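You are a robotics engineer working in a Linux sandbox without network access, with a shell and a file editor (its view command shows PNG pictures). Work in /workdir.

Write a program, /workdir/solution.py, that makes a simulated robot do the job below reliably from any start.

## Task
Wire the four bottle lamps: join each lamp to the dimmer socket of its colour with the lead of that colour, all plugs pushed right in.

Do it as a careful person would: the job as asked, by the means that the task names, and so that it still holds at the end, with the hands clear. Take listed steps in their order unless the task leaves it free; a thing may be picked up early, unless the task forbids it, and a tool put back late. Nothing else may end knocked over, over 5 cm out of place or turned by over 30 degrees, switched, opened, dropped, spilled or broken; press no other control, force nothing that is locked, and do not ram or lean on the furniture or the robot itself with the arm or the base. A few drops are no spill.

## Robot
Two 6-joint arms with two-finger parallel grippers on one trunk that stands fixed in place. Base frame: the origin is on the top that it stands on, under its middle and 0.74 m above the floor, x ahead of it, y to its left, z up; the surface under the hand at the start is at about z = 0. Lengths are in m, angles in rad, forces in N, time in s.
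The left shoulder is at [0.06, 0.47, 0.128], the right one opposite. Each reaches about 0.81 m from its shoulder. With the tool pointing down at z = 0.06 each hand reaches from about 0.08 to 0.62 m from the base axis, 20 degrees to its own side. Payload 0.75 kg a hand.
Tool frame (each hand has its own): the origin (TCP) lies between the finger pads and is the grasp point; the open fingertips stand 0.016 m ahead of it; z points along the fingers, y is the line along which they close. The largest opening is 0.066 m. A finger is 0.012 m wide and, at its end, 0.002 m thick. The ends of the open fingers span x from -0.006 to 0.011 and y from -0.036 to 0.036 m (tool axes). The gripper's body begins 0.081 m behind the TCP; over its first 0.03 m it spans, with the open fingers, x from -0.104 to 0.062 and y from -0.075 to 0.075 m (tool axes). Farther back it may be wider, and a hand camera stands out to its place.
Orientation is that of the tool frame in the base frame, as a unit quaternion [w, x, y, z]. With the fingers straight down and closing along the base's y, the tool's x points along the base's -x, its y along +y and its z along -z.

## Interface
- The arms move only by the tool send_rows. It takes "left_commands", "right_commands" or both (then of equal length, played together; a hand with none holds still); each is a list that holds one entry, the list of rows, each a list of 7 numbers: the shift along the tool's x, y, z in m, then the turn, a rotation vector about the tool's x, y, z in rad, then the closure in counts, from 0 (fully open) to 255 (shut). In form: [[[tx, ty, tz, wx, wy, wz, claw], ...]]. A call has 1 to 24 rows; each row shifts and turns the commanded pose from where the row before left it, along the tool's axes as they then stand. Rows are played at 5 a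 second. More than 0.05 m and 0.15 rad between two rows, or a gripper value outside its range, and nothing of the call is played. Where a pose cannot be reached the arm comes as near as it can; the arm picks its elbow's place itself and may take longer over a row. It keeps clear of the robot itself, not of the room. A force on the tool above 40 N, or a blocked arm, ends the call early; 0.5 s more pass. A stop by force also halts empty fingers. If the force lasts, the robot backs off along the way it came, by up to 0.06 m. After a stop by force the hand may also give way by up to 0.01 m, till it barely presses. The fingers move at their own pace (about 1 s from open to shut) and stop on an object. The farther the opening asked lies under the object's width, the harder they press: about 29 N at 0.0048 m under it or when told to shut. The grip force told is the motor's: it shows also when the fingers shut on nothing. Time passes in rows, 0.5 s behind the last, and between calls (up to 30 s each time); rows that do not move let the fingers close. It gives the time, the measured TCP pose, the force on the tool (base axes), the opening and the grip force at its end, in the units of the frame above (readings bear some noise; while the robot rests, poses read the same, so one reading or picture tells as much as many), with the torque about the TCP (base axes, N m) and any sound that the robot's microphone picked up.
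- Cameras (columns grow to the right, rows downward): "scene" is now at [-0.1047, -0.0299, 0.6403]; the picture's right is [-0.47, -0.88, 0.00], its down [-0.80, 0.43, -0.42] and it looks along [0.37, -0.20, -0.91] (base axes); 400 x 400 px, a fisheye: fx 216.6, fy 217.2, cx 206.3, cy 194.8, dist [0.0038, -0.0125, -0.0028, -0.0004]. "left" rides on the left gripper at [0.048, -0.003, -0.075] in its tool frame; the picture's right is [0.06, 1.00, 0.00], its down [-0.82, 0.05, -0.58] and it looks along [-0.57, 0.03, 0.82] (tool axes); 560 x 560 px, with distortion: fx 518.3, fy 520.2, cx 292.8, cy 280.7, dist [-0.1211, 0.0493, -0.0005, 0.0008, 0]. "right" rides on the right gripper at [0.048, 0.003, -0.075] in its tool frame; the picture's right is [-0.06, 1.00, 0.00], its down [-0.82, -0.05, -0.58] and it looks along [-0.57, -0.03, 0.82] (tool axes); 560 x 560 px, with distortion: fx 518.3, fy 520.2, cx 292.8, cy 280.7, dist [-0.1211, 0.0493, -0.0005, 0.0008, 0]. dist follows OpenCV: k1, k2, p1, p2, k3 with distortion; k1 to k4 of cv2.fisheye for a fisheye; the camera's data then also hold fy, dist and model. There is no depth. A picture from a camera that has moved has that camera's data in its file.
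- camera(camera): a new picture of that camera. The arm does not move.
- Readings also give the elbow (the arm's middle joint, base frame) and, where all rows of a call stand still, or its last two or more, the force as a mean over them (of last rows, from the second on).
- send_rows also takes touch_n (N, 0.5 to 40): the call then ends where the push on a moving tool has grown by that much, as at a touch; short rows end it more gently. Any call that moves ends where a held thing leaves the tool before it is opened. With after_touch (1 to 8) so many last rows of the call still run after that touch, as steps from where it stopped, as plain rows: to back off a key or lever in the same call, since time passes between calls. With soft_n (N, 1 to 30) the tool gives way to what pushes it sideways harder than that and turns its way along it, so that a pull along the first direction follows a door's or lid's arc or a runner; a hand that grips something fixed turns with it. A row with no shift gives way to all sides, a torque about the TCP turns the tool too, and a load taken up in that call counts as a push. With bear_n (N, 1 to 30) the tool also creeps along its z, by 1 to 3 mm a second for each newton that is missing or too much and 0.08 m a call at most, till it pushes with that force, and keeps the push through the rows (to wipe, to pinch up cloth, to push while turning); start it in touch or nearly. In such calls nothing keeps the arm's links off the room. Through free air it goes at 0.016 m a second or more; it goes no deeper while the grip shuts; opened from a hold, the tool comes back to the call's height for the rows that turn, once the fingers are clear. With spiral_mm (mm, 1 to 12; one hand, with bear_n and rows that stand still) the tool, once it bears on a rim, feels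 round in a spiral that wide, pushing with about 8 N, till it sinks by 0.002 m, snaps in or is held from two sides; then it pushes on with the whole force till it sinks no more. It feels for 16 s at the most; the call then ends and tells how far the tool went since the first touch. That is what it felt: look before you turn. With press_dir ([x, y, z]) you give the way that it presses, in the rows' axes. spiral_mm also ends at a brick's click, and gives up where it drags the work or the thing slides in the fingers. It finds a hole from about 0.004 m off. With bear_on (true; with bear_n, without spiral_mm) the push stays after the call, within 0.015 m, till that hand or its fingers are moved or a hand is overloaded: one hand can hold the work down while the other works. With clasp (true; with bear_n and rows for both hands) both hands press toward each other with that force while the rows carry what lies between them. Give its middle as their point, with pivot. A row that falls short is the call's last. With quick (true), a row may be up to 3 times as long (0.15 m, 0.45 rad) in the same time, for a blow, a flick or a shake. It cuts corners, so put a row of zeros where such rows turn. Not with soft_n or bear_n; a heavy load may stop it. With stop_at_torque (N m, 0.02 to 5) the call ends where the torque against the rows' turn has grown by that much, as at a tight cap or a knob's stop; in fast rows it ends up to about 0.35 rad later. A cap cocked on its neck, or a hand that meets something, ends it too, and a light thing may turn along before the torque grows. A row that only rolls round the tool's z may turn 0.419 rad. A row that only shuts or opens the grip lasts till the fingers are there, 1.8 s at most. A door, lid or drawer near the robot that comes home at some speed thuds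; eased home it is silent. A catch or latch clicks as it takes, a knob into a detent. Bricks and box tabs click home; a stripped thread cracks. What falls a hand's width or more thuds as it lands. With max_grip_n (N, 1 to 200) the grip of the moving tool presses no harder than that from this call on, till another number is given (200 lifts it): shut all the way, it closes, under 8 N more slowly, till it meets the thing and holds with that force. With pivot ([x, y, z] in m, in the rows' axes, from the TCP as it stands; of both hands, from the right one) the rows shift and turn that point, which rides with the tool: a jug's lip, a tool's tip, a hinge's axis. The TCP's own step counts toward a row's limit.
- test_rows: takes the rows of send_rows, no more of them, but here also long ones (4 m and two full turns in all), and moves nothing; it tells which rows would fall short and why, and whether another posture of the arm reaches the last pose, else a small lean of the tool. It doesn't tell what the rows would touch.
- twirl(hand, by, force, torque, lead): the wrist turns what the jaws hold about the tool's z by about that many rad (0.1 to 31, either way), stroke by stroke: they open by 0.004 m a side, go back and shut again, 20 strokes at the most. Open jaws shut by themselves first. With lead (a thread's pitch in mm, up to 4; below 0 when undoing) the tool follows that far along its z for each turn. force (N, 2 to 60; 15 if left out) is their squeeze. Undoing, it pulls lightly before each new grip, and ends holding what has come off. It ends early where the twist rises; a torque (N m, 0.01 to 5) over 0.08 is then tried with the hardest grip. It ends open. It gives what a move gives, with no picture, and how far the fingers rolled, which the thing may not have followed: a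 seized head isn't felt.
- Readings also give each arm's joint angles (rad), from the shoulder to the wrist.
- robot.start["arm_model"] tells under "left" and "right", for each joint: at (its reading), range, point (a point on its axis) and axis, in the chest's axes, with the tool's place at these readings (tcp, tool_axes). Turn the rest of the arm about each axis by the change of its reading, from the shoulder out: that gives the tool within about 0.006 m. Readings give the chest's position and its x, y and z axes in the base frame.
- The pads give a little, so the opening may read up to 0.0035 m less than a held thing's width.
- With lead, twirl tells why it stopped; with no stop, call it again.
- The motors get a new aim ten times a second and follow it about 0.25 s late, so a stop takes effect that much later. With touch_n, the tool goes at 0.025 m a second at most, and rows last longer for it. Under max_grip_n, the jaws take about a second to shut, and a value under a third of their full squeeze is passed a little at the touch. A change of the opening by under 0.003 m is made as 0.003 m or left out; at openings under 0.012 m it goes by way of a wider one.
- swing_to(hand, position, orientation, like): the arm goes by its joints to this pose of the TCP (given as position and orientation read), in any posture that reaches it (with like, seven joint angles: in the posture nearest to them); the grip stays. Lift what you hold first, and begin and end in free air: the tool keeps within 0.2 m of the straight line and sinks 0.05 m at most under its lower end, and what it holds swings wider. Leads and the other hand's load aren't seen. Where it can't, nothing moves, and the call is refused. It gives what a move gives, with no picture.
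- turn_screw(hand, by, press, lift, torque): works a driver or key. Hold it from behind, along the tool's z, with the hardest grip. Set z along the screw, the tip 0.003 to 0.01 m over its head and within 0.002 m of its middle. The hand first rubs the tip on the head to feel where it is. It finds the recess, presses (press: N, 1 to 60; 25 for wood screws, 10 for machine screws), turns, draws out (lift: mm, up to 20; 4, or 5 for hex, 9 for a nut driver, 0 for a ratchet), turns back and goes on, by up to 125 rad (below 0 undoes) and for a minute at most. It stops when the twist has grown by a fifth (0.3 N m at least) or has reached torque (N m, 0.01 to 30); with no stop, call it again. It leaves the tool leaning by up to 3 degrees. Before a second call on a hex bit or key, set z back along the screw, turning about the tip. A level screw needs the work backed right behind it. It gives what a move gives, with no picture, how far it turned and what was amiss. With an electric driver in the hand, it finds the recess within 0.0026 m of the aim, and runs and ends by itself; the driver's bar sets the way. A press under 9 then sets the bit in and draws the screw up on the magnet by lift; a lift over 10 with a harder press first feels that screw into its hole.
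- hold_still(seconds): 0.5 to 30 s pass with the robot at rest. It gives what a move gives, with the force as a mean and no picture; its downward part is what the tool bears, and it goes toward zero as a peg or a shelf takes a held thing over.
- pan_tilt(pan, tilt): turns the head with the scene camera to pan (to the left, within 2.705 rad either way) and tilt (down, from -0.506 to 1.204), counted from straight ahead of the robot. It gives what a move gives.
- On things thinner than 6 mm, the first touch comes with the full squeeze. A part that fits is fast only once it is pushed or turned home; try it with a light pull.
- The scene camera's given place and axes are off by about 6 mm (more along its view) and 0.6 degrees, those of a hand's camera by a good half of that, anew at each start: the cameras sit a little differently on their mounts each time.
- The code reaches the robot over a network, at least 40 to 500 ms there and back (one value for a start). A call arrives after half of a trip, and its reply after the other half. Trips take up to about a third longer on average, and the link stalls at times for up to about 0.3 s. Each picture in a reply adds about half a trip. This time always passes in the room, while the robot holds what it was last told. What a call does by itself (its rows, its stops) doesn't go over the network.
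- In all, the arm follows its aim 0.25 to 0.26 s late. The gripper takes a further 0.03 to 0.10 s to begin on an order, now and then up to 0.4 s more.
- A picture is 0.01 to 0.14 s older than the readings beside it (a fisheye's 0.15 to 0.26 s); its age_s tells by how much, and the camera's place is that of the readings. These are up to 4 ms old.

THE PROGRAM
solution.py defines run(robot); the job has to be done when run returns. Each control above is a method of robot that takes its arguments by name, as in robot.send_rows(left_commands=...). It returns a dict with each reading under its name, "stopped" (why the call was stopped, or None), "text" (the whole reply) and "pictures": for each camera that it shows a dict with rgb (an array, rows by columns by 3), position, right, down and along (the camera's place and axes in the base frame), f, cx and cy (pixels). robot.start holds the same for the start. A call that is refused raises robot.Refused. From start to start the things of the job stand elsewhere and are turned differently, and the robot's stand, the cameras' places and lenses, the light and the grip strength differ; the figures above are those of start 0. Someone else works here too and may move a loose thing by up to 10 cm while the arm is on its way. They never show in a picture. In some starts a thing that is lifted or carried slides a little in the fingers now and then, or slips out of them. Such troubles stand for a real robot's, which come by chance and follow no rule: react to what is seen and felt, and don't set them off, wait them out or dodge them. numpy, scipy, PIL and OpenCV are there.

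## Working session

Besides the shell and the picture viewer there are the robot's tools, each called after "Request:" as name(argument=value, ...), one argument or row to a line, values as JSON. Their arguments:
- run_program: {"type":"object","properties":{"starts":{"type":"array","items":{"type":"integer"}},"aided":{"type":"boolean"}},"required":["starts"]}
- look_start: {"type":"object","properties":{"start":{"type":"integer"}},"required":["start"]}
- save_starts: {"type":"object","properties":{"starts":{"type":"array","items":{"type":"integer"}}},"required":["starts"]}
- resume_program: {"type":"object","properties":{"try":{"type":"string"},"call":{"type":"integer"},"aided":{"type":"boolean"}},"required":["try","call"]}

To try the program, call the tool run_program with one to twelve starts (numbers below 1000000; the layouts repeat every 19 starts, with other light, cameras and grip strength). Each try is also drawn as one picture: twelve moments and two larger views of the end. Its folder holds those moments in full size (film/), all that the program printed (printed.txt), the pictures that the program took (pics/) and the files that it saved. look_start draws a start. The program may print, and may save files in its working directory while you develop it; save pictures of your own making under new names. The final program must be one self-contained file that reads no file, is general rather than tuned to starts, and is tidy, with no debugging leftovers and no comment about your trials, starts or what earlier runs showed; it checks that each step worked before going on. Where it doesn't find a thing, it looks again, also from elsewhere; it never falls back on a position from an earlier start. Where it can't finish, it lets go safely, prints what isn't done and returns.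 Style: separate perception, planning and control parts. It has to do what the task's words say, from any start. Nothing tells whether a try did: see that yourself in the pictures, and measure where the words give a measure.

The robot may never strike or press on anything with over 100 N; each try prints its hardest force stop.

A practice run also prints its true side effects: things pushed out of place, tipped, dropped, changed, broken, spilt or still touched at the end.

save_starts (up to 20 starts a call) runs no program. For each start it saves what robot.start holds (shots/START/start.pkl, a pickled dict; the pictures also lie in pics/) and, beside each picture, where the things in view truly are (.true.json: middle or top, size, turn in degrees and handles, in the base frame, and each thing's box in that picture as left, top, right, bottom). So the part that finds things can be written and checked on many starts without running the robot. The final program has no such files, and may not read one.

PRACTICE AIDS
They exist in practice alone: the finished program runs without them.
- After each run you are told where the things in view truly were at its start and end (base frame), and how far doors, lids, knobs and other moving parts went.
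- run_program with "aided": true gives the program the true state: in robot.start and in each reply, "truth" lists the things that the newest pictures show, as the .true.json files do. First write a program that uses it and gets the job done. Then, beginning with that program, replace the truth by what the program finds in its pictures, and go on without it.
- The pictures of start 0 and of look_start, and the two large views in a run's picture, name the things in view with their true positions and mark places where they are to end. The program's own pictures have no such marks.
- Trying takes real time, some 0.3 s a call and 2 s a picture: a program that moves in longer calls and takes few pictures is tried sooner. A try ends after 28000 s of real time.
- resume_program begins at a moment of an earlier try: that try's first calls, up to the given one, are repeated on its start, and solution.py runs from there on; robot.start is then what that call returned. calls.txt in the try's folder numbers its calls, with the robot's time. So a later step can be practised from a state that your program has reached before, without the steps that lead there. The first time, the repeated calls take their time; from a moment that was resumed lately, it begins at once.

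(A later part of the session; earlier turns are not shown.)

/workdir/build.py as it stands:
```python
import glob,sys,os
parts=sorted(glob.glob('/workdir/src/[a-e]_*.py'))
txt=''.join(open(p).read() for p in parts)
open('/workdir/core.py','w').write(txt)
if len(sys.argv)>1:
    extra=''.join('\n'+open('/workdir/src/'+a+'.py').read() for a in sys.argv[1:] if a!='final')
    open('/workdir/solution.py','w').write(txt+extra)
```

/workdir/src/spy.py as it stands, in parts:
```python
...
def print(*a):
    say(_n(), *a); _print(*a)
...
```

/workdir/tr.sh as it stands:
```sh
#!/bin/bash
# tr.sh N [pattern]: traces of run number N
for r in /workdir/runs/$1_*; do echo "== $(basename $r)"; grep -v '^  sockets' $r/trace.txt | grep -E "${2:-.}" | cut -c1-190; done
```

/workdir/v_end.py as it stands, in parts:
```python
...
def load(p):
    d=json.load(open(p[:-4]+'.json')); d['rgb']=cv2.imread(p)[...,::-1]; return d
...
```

Request:
run_program(
  starts=[41006,30036,31012,31001],
  aided=false,
)

```text
start 41006: the program ran to its end; ended at 1046 s after 729 calls; force stops 0; side effects: none; picture: runs/045_start41006/film.png
truly, at the start (base frame, m): pink lead middle [0.209, -0.062, 0.003]; yellow lead middle [0.227, -0.205, 0.003]; yellow plug middle [0.339, -0.185, 0.006], turned -105.0 degrees; yellow plug middle [0.315, -0.278, 0.006], turned -105.0 degrees; blue lead middle [0.268, -0.4, 0.003]; blue plug middle [0.345, -0.323, 0.006], turned -73.0 degrees; blue plug middle [0.386, -0.41, 0.006], turned -71.0 degrees; green lead middle [0.259, -0.422, 0.004]; green plug middle [0.363, -0.364, 0.006], turned -83.0 degrees; green plug middle [0.36, -0.459, 0.006], turned -81.0 degrees; sorter base middle [0.315, 0.39, 0.051], turned -90.0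 degrees; coin sorter leaflet middle [0.584, 0.39, 0.133], turned -90.0 degrees; green coin tube middle [0.208, 0.498, 0.035], turned 90.0 degrees; purple coin tube middle [0.208, 0.444, 0.035], turned 90.0 degrees; pink coin tube middle [0.208, 0.39, 0.035], turned 90.0 degrees; tube holder middle [0.208, 0.39, 0.007], turned -90.0 degrees
truly, at the end (base frame, m): pink lead middle [0.315, -0.089, 0.019]; pink plug middle [0.407, -0.192, 0.032], turned -90.0 degrees; yellow lead middle [0.305, -0.107, 0.015]; yellow plug middle [0.407, -0.075, 0.032], turned -90.0 degrees; yellow plug middle [0.406, -0.156, 0.032], turned -90.0 degrees; blue lead middle [0.305, -0.305, 0.017]; blue plug middle [0.406, -0.264, 0.033], turned -90.0 degrees; blue plug middle [0.407, -0.345, 0.032], turned -90.0 degrees; green lead middle [0.315, -0.328, 0.022]; green plug middle [0.406, -0.228, 0.033], turned -90.0 degrees; sorter base middle [0.315, 0.39, 0.051], turned -90.0 degrees; coin sorter leaflet middle [0.584, 0.39, 0.133], turned -90.0 degrees; green coin tube middle [0.208, 0.498, 0.035], turned 90.0 degrees; purple coin tube middle [0.208, 0.444, 0.035], turned 90.0 degrees; pink coin tube middle [0.208, 0.39, 0.035], turned 90.0 degrees; tube holder middle [0.208, 0.39, 0.007], turned -90.0 degrees
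setback: a pin binds in its socket
setback: a pin binds in its socket
setback: a pin binds in its socket
All four lamps are wired to the dimmer.

start 30036: the program ran to its end; ended at 1128 s after 858 calls; force stops 0; side effects: none; picture: runs/045_start30036/film.png
truly, at the start (base frame, m): pink lead middle [0.287, -0.025, 0.003]; yellow lead middle [0.199, -0.185, 0.003]; blue lead middle [0.275, -0.369, 0.003]; blue plug middle [0.379, -0.323, 0.006], turned -91.0 degrees; blue plug middle [0.378, -0.419, 0.006], turned -91.0 degrees; green lead middle [0.249, -0.317, 0.004]; green plug middle [0.346, -0.374, 0.006], turned -98.0 degrees; coin sorter leaflet middle [0.584, 0.39, 0.133], turned -90.0 degrees; sorter base middle [0.315, 0.39, 0.051], turned -90.0 degrees; green coin tube middle [0.208, 0.498, 0.035], turned 90.0 degrees; purple coin tube middle [0.208, 0.444, 0.035], turned 90.0 degrees; pink coin tube middle [0.208, 0.39, 0.035], turned 90.0 degrees; tube holder middle [0.208, 0.39, 0.007], turned -90.0 degrees; blue coin tube middle [0.208, 0.336, 0.035], turned 90.0 degrees; yellow coin tube middle [0.208, 0.282, 0.035], turned 90.0 degrees; bottle-top hopper middle [0.235, 0.175, 0.028], turned 90.0 degrees
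truly, at the end (base frame, m): pink lead middle [0.315, -0.087, 0.02]; pink plug middle [0.407, -0.192, 0.032], turned -90.0 degrees; yellow lead middle [0.306, -0.105, 0.015]; yellow plug middle [0.406, -0.074, 0.032], turned -92.0 degrees; yellow plug middle [0.407, -0.156, 0.032], turned -90.0 degrees; blue lead middle [0.306, -0.31, 0.016]; blue plug middle [0.407, -0.264, 0.033], turned -91.0 degrees; blue plug middle [0.407, -0.345, 0.032], turned -90.0 degrees; green lead middle [0.314, -0.332, 0.022]; green plug middle [0.406, -0.228, 0.033], turned -91.0 degrees; coin sorter leaflet middle [0.584, 0.39, 0.133], turned -90.0 degrees; sorter base middle [0.315, 0.39, 0.051], turned -90.0 degrees; green coin tube middle [0.208, 0.498, 0.035], turned 90.0 degrees; purple coin tube middle [0.208, 0.444, 0.035], turned 90.0 degrees; pink coin tube middle [0.208, 0.39, 0.035], turned 90.0 degrees; tube holder middle [0.208, 0.39, 0.007], turned -90.0 degrees
setback: a pin binds in its socket
setback: a pin binds in its socket
setback: the pink plug sits too badly in the fingers for its lamp
setback: a pin binds in its socket
All four lamps are wired to the dimmer.

start 31012: the program ran to its end; ended at 914 s after 631 calls; force stops 0; side effects: none; picture: runs/045_start31012/film.png
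truly, at the start (base frame, m): pink lead middle [0.209, -0.062, 0.003]; yellow lead middle [0.227, -0.205, 0.003]; yellow plug middle [0.339, -0.185, 0.006], turned -105.0 degrees; yellow plug middle [0.315, -0.278, 0.006], turned -105.0 degrees; blue lead middle [0.268, -0.4, 0.003]; blue plug middle [0.345, -0.323, 0.006], turned -73.0 degrees; blue plug middle [0.386, -0.41, 0.006], turned -71.0 degrees; green lead middle [0.259, -0.422, 0.004]; green plug middle [0.363, -0.364, 0.006], turned -83.0 degrees; green plug middle [0.36, -0.459, 0.006], turned -81.0 degrees; sorter base middle [0.315, 0.39, 0.051], turned -90.0 degrees; coin sorter leaflet middle [0.584, 0.39, 0.133], turned -90.0 degrees; green coin tube middle [0.208, 0.498, 0.035], turned 90.0 degrees; purple coin tube middle [0.208, 0.444, 0.035], turned 90.0 degrees; pink coin tube middle [0.208, 0.39, 0.035], turned 90.0 degrees; tube holder middle [0.208, 0.39, 0.007], turned -90.0 degrees
truly, at the end (base frame, m): pink lead middle [0.315, -0.088, 0.02]; pink plug middle [0.407, -0.192, 0.032], turned -91.0 degrees; yellow lead middle [0.305, -0.113, 0.016]; yellow plug middle [0.407, -0.075, 0.032], turned -90.0 degrees; yellow plug middle [0.407, -0.156, 0.032], turned -91.0 degrees; blue lead middle [0.306, -0.3, 0.016]; blue plug middle [0.406, -0.264, 0.033], turned -91.0 degrees; blue plug middle [0.407, -0.345, 0.032], turned -91.0 degrees; green lead middle [0.314, -0.331, 0.021]; green plug middle [0.406, -0.228, 0.032], turned -90.0 degrees; sorter base middle [0.315, 0.39, 0.051], turned -90.0 degrees; coin sorter leaflet middle [0.584, 0.39, 0.133], turned -90.0 degrees; green coin tube middle [0.208, 0.498, 0.035], turned 90.0 degrees; purple coin tube middle [0.208, 0.444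, 0.035], turned 90.0 degrees; pink coin tube middle [0.208, 0.39, 0.035], turned 90.0 degrees; tube holder middle [0.208, 0.39, 0.007], turned -90.0 degrees
setback: a pin binds in its socket
setback: a pin binds in its socket
setback: a pin binds in its socket
All four lamps are wired to the dimmer.

start 31001: the program ran to its end; ended at 753 s after 623 calls; force stops 0; side effects: none; picture: runs/045_start31001/film.png
truly, at the start (base frame, m): pink lead middle [0.274, 0.065, 0.003]; yellow lead middle [0.254, -0.124, 0.003]; blue lead middle [0.28, -0.29, 0.003]; blue plug middle [0.384, -0.335, 0.006], turned -88.0 degrees; green lead middle [0.337, -0.431, 0.003]; green plug middle [0.444, -0.393, 0.006], turned -95.0 degrees; green plug middle [0.435, -0.489, 0.006], turned -95.0 degrees; coin sorter leaflet middle [0.584, 0.39, 0.133], turned -90.0 degrees; sorter base middle [0.315, 0.39, 0.051], turned -90.0 degrees; green coin tube middle [0.208, 0.498, 0.035], turned 90.0 degrees; purple coin tube middle [0.208, 0.444, 0.035], turned 90.0 degrees; pink coin tube middle [0.208, 0.39, 0.035], turned 90.0 degrees; tube holder middle [0.208, 0.39, 0.007], turned -90.0 degrees; blue coin tube middle [0.208, 0.336, 0.035], turned 90.0 degrees; yellow coin tube middle [0.208, 0.282, 0.035], turned 90.0 degrees; bottle-top hopper middle [0.235, 0.175, 0.028], turned 90.0 degrees
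truly, at the end (base frame, m): pink lead middle [0.315, -0.088, 0.019]; pink plug middle [0.407, -0.192, 0.032], turned -90.0 degrees; yellow lead middle [0.305, -0.12, 0.015]; yellow plug middle [0.407, -0.075, 0.032], turned -90.0 degrees; yellow plug middle [0.407, -0.156, 0.032], turned -90.0 degrees; blue lead middle [0.305, -0.305, 0.017]; blue plug middle [0.407, -0.264, 0.032], turned -90.0 degrees; blue plug middle [0.406, -0.345, 0.033], turned -90.0 degrees; green lead middle [0.314, -0.33, 0.022]; green plug middle [0.407, -0.228, 0.032], turned -90.0 degrees; coin sorter leaflet middle [0.584, 0.39, 0.133], turned -90.0 degrees; sorter base middle [0.315, 0.39, 0.051], turned -90.0 degrees; green coin tube middle [0.208, 0.498, 0.035], turned 90.0 degrees; purple coin tube middle [0.208, 0.444, 0.035], turned 90.0 degrees; pink coin tube middle [0.208, 0.39, 0.035], turned 90.0 degrees; tube holder middle [0.208, 0.39, 0.007], turned -90.0 degrees
setback: a pin binds in its socket
setback: a pin binds in its socket
setback: a pin binds in its socket
All four lamps are wired to the dimmer.
```

```bash
cd /workdir && ./tr.sh 045 'WEAK|DRAW|setback|ARM|FAIL|NO STEP|sounds' ; python3 t_self.py 045; for r in runs/045_*; do grep -c 'STEP' $r/trace.txt; done; ./tr.sh 045 'STEP' | sed -n '1,40p' | cut -c1-130
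```

```text
== 045_start30036
WEAK depth 0.002187696195510335
[75] setback: a pin binds in its socket
WEAK depth 0.0023889598884821897
[382] setback: a pin binds in its socket
  [589] push FAIL roll 0 [-1.8 -0.4  0.2] -> [ 3.6 -0.4 -3. ] 5 2 11 20 14 19
[595] setback: the pink plug sits too badly in the fingers for its lamp
WEAK depth 0.0016991607662563723
[644] setback: a pin binds in its socket
cpu 128 s; sounds []
== 045_start31001
WEAK depth 0.006450988160325951
[74] setback: a pin binds in its socket
WEAK depth 0.005494938435934702
[276] setback: a pin binds in its socket
WEAK depth 0.004558416851475816
[461] setback: a pin binds in its socket
cpu 90 s; sounds []
== 045_start31012
WEAK depth 0.003848233350189141
[74] setback: a pin binds in its socket
WEAK depth 0.005586526802520258
[243] setback: a pin binds in its socket
  DRAW OUT ('yellow', 'dimmer')
WEAK depth 0.005306076782041624
[465] setback: a pin binds in its socket
cpu 85 s; sounds []
== 045_start41006
WEAK depth 0.0048554144753471876
[73] setback: a pin binds in its socket
WEAK depth 0.0025695575617336206
[247] setback: a pin binds in its socket
WEAK depth 0.00374539143080688
[500] setback: a pin binds in its socket
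cpu 113 s; sounds []
045_start30036 foot 0.017 @254 upper 0.084 @155 t0.21 [-0.115  0.023 -0.115] trunk 0.137 @179
045_start31001 foot 0.026 @140 upper 0.093 @535 t0.18 [ 0.04 -0.04 -0.24] trunk 0.129 @327
045_start31012 foot 0.018 @371 upper 0.099 @320 t0.19 [ 0.04  0.04 -0.24] trunk 0.135 @30
045_start41006 foot 0.019 @366 upper 0.100 @321 t0.19 [ 0.04  0.04 -0.24] trunk 0.130 @252
19
13
12
16
== 045_start30036
  STEP blue lamp plug run 0.00 open 30 tilt 40 flip 0 cost 0.10 turn -12 [-2.  0.] [ 382.8 -432.3]
  STEP blue lamp plug run 0.00 open 30 tilt 40 flip 0 cost 0.10 turn -12 [-2.  0.] [ 401.  -361.3]
  STEP green lamp MOVE run 0.14 open 18 tilt 30 flip 1 cost 0.02 turn 0 [0. 0.] [ 214.7 -360. ] -> [ 200.1 -465.7]
  STEP green lamp MOVE run 0.07 open 18 tilt 15 flip 1 cost 0.00 turn 0 [0. 0.] [ 255.  -439.9] -> [ 316.1 -543.3]
  STEP blue dimmer MOVE run 0.00 open 29 tilt 42 flip 0 cost 0.55 turn -24 [-7.9 -2.1] [ 379.6 -329.4] -> [ 354.7 -260. ]
  STEP green dimmer MOVE run 0.07 open 18 tilt 15 flip 0 cost 0.00 turn 0 [0. 0.] [ 255.7 -391.1] -> [ 314.9 -495.8]
  STEP blue dimmer plug run 0.00 open 26 tilt 40 flip 0 cost 0.00 turn 0 [-2.  0.] [ 376.9 -270.2]
  STEP yellow dimmer MOVE run 0.06 open 18 tilt 15 flip 0 cost 0.00 turn 0 [0. 0.] [ 256.2 -267.5] -> [ 259.9 -239.8]
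  STEP yellow lamp plug run 0.00 open 26 tilt 40 flip 0 cost 0.00 turn 0 [-2.  0.] [ 325.  -182.3]
  STEP yellow lamp plug run 0.00 open 26 tilt 40 flip 0 cost 0.00 turn 0 [-2.  0.] [411.  -92.3]
  STEP pink dimmer MOVE run 0.14 open 18 tilt 0 flip 0 cost 0.04 turn 0 [0. 0.] [282.2 -85.2] -> [239.2  -7.3]
  STEP pink dimmer MOVE run 0.08 open 18 tilt 15 flip 0 cost 0.00 turn 0 [0. 0.] [295.4 -26.5] -> [ 268.2 -174.1]
  STEP green dimmer plug run 0.00 open 26 tilt 40 flip 0 cost 0.00 turn 0 [-2.  0.] [ 360.6 -442.6]
  STEP pink lamp plug run 0.00 open 26 tilt 40 flip 0 cost 0.00 turn 0 [-2.  0.] [364.6  12.8]
  STEP pink lamp plug run 0.00 open 26 tilt 40 flip 0 cost 0.00 turn 0 [-2.  0.] [369.7  12.1]
  STEP pink lamp plug run 0.00 open 26 tilt 40 flip 0 cost 0.00 turn 0 [-2.  0.] [407.1  -9.8]
  STEP pink dimmer plug run 0.00 open 26 tilt 40 flip 0 cost 0.00 turn 0 [-2.  0.] [ 356.2 -170.3]
  STEP yellow dimmer plug run 0.00 open 26 tilt 40 flip 0 cost 0.00 turn 0 [-2.  0.] [ 288.7 -254.3]
  STEP green lamp plug run 0.00 open 26 tilt 40 flip 0 cost 0.00 turn 0 [-2.  0.] [ 372.3 -468.5]
== 045_start31001
  STEP blue lamp plug run 0.00 open 26 tilt 40 flip 0 cost 0.00 turn 0 [-2.  0.] [ 380.9 -337.8]
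  STEP green lamp MOVE run 0.05 open 22 tilt 15 flip 0 cost 0.10 turn -12 [0. 0.] [ 384.1 -486.6] -> [ 293.6 -472.5]
  STEP green dimmer MOVE run 0.05 open 18 tilt 42 flip 0 cost 0.06 turn 0 [0. 0.] [ 384.6 -387.4] -> [ 292.1 -392.5]
  STEP blue lamp plug run 0.00 open 26 tilt 40 flip 0 cost 0.00 turn 0 [-2.  0.] [ 393.8 -347.7]
  STEP blue dimmer plug run 0.00 open 26 tilt 40 flip 0 cost 0.00 turn 0 [-2.  0.] [ 379.1 -241.7]
  STEP pink lamp plug run 0.00 open 33 tilt 40 flip 0 cost 0.30 turn 24 [-2.  0.] [384.6  43.1]
  STEP pink lamp plug run 0.00 open 26 tilt 40 flip 0 cost 0.00 turn 0 [-2.  0.] [382.3   9.1]
  STEP yellow dimmer plug run 0.00 open 26 tilt 40 flip 0 cost 0.00 turn 0 [-2.  0.] [ 342.2 -195.7]
  STEP pink dimmer plug run 0.00 open 26 tilt 40 flip 0 cost 0.00 turn 0 [-2.  0.] [341.4 -53.1]
  STEP yellow lamp plug run 0.00 open 26 tilt 40 flip 0 cost 0.00 turn 0 [-2.  0.] [364.8 -99.7]
  STEP yellow lamp plug run 0.00 open 26 tilt 40 flip 0 cost 0.00 turn 0 [-2.  0.] [390. -74.]
  STEP green dimmer plug run 0.00 open 26 tilt 40 flip 0 cost 0.00 turn 0 [-2.  0.] [ 341.3 -391.5]
  STEP green lamp plug run 0.00 open 26 tilt 40 flip 0 cost 0.00 turn 0 [-2.  0.] [ 343.3 -464.8]
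== 045_start31012
  STEP yellow lamp plug run 0.00 open 26 tilt 40 flip 0 cost 0.00 turn 0 [-2.  0.] [ 343.5 -196.5]
  STEP yellow lamp plug run 0.00 open 26 tilt 40 flip 0 cost 0.00 turn 0 [-2.  0.] [403.6 -94.9]
  STEP pink dimmer MOVE run 0.14 open 18 tilt 0 flip 0 cost 0.04 turn 0 [0. 0.] [ 209.8 -124. ] -> [ 237.7 -271.2]
  STEP pink dimmer plug run 0.00 open 26 tilt 40 flip 0 cost 0.00 turn 0 [-2.  0.] [ 302.6 -159.9]
  STEP yellow dimmer plug run 0.00 open 26 tilt 40 flip 0 cost 0.00 turn 0 [-2.  0.] [ 332.8 -285.3]
```

```bash
cd /workdir && rm -rf src_v8 && cp -r src src_v8 && cat > t_touch.py <<'E'
import pickle,glob,sys,numpy as np
for pat in sys.argv[1:]:
  for r in sorted(glob.glob('runs/%s_*/log.pkl'%pat)):
    L=pickle.load(open(r,'rb')); out=[]
    for i,(name,kw,c) in enumerate(L['calls']):
        if name!='send_rows': continue
        p,f=np.array(c['right_position']),np.array(c['right_force'])
        pushing=p[0]>0.365 and 0.025<p[2]<0.06 and 0.008<c['right_gripper_width']<0.0135
        extra=[l[:60] for l in c['text'].splitlines() if 'leant' in l or 'body' in l or l.startswith('stopped')]
        if (np.linalg.norm(f)>17 and not pushing) or extra: out.append('%d p%s f%s w%.0f %s'%(i+1,(p*1000).round().astype(int),f.round().astype(int),c['right_gripper_width']*1000,extra or ''))
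    if out: print(r.split('/')[1],len(out),*out[:4],sep='; ')
E
python3 t_touch.py 024 026 029 034 045 | cut -c1-260; python3 build.py dev spy
```

```text
024_start20001; 2; 5 p[214  24 221] f[ -4 -17  -7] w66 ; 321 p[345  67  77] f[ -7 -19  -2] w11 
024_start20006; 22; 5 p[207  11 224] f[ -5 -17  -8] w66 ; 33 p[190  19 199] f[ -6 -17  -7] w66 ; 36 p[198 -10 228] f[ 6 18  7] w66 ; 69 p[190  19 197] f[ -4 -17  -7] w66 
024_start30000; 28; 5 p[208   9 220] f[ -5 -16  -8] w66 ; 33 p[186  14 202] f[ -5 -16  -9] w66 ; 52 p[239 119  72] f[ -7 -19  -3] w26 ; 54 p[241 130  72] f[ -7 -20  -3] w26 
024_start30006; 13; 5 p[208  18 220] f[ -5 -20  -8] w66 ; 34 p[206  12 198] f[ -5 -16  -6] w66 ; 93 p[208   9 198] f[ 6 18  6] w66 ; 139 p[207  12 198] f[ 6 18  6] w66 
024_start30009; 9; 5 p[204  24 220] f[ -5 -19  -9] w66 ; 57 p[237  97  28] f[ -6 -17   6] w19 ; 70 p[189  -3 240] f[ 6 16  6] w66 ; 125 p[188  -3 236] f[ -7 -16  -8] w66 
024_start30019; 20; 33 p[185  16 208] f[ -4 -17  -9] w66 ; 69 p[183  16 208] f[ -5 -17  -8] w66 ; 72 p[195  -9 240] f[ 7 18  7] w66 ; 117 p[185  16 208] f[ -5 -17  -8] w66 
024_start30022; 26; 32 p[183  22 209] f[ -5 -17  -7] w66 ; 35 p[192  -4 238] f[ 7 18  6] w66 ; 51 p[346  33  61] f[ -5 -18  -1] w26 ; 97 p[183  25 209] f[ -5 -17  -8] w66 
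024_start30026; 17; 5 p[194  14 220] f[ -5 -18  -8] w66 ; 34 p[211  -1 205] f[ -6 -15  -7] w66 ; 78 p[211   1 204] f[ -4 -16  -7] w66 ; 81 p[192  -1 231] f[ 7 20  7] w66 
024_start30028; 21; 5 p[202  21 221] f[ -5 -18  -8] w66 ; 33 p[193  21 218] f[ -5 -19  -8] w66 ; 64 p[182  25 203] f[ -5 -17  -7] w66 ; 99 p[180  24 203] f[ -5 -16  -7] w66 
024_start30031; 18; 5 p[204  21 221] f[ -5 -18  -9] w66 ; 91 p[185  10 229] f[ -5 -16  -8] w66 ; 136 p[185  12 229] f[ -6 -16  -8] w66 ; 139 p[209   8 202] f[ 6 17  4] w66 
024_start30032; 5; 5 p[209   8 221] f[ -4 -15  -7] w66 ; 80 p[190   2 234] f[ -5 -15  -7] w66 ; 207 p[190   1 235] f[ -5 -16  -8] w66 ; 258 p[208  -1 206] f[ 6 16  5] w66 
024_start30036; 25; 5 p[211  15 218] f[ -5 -16  -7] w66 ; 34 p[183  21 206] f[ -5 -16  -6] w66 ; 104 p[196  -6 236] f[ -6 -15  -8] w66 ; 140 p[180  21 208] f[ -4 -16  -8] w66 
026_start31001; 3; 338 p[186  -1 237] f[ -4 -15  -8] w66 ; 341 p[209  -6 209] f[ 5 16  5] w66 ; 560 p[187  -1 238] f[ -4 -15  -8] w66 
026_start31002; 17; 5 p[226  24 222] f[ -6 -15  -8] w66 ; 35 p[214 -32 226] f[ 6 17  4] w66 ; 126 p[214  43 203] f[ -4 -16  -6] w66 ; 170 p[215 -32 229] f[ -5 -16  -7] w66 
026_start31003; 9; 5 p[213  22 223] f[ -4 -16  -8] w66 ; 37 p[192   1 226] f[ 5 16  6] w66 ; 83 p[192   1 224] f[ 6 16  6] w66 ; 274 p[192   0 228] f[ 6 17  6] w66 
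026_start31004; 9; 5 p[199  32 221] f[ -4 -19  -8] w66 ; 36 p[186   8 238] f[ 6 15  6] w66 ; 129 p[186   7 233] f[ 7 18  7] w66 ; 295 p[185   7 236] f[ -6 -16  -8] w66 
026_start31005; 15; 5 p[196   6 222] f[ -5 -15  -8] w66 ; 36 p[190  -9 235] f[ 6 17  6] w66 ; 90 p[192  -9 235] f[ -6 -14  -7] w66 ; 122 p[193  -9 236] f[ -6 -15  -7] w66 
026_start31006; 11; 37 p[192   4 223] f[ 6 17  6] w66 ; 87 p[190   4 220] f[ 5 17  6] w66 ; 135 p[189   5 222] f[ 6 16  5] w66 ; 158 p[ 371 -495   15] f[-16   3  11] w25 
026_start31007; 21; 32 p[188  22 200] f[ -5 -17  -7] w66 ; 35 p[199  -6 229] f[ 8 19  6] w66 ; 68 p[187  21 198] f[ -4 -16  -7] w66 ; 71 p[198  -7 228] f[ 7 19  7] w66 
026_start31008; 10; 5 p[196  21 219] f[ -4 -18  -8] w66 ; 132 p[192  -6 224] f[ 6 18  7] w66 ; 188 p[192  -8 224] f[ -7 -17  -8] w66 ; 191 p[214  -3 198] f[ 5 18  5] w66 
026_start31009; 8; 5 p[200  32 222] f[ -5 -18  -9] w66 ; 30 p[290  46 105] f[ -5 -17  -3] w66 ; 234 p[ 333 -280   21] f[-8  1 16] w26 ; 278 p[ 349 -351   21] f[-14  -7  13] w27 
026_start31010; 13; 5 p[200  14 221] f[ -4 -16  -7] w66 ; 36 p[190  -6 229] f[ 7 17  6] w66 ; 80 p[183  21 200] f[ -3 -16  -6] w66 ; 115 p[183  21 201] f[ -4 -16  -6] w66 
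026_start31011; 3; 5 p[198  26 222] f[ -3 -16  -7] w66 ; 419 p[347  68  74] f[ -6 -17  -1] w10 ; 420 p[346  64  54] f[ 9 20  0] w10 
026_start31012; 11; 5 p[196  24 221] f[ -5 -17  -8] w66 ; 78 p[207   5 209] f[ -5 -15  -8] w66 ; 277 p[193   5 239] f[ -7 -16  -8] w66 ; 280 p[206   2 211] f[ 6 16  7] w66 
029_start40016; 17; 5 p[196  25 220] f[ -4 -16  -8] w66 ; 33 p[182  20 204] f[ -4 -16  -7] w66 ; 36 p[189  -5 232] f[ 6 17  5] w66 ; 52 p[352  32  60] f[ -6 -17  -2] w26 
029_start40027; 4; 5 p[212  29 222] f[ -5 -16  -7] w66 ; 330 p[350  69  77] f[ -7 -18  -2] w11 ; 417 p[ 280 -307   18] f[-4 -3 17] w26 ; 418 p[ 280 -307   18] f[-12  -7  12] w26 
034_start41006; 20; 5 p[203  21 223] f[ -5 -17  -9] w66 ; 33 p[179  29 210] f[ -4 -15  -8] w66 ; 79 p[181  27 207] f[ -5 -16  -7] w66 ; 82 p[192   1 236] f[ 8 17  7] w66 
045_start30036; 32; 5 p[211  16 219] f[ -5 -16  -7] w66 ; 34 p[183  21 207] f[ -5 -17  -7] w66 ; 92 p[196  -6 238] f[ -6 -15  -7] w66 ; 95 p[184  18 209] f[ 6 18  5] w66 
045_start31001; 1; 37 p[183  -2 237] f[ 6 17  7] w66 
045_start31012; 17; 5 p[197  23 220] f[ -5 -16  -8] w66 ; 79 p[206   6 210] f[ -5 -15  -7] w66 ; 168 p[192   6 241] f[ -6 -15  -8] w66 ; 171 p[205   3 209] f[ 6 16  5] w66 
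045_start41006; 28; 5 p[203  21 223] f[ -5 -17  -9] w66 ; 33 p[179  28 210] f[ -4 -15  -8] w66 ; 78 p[180  27 208] f[ -4 -17  -6] w66 ; 81 p[192   0 237] f[ 6 17  6] w66 
```

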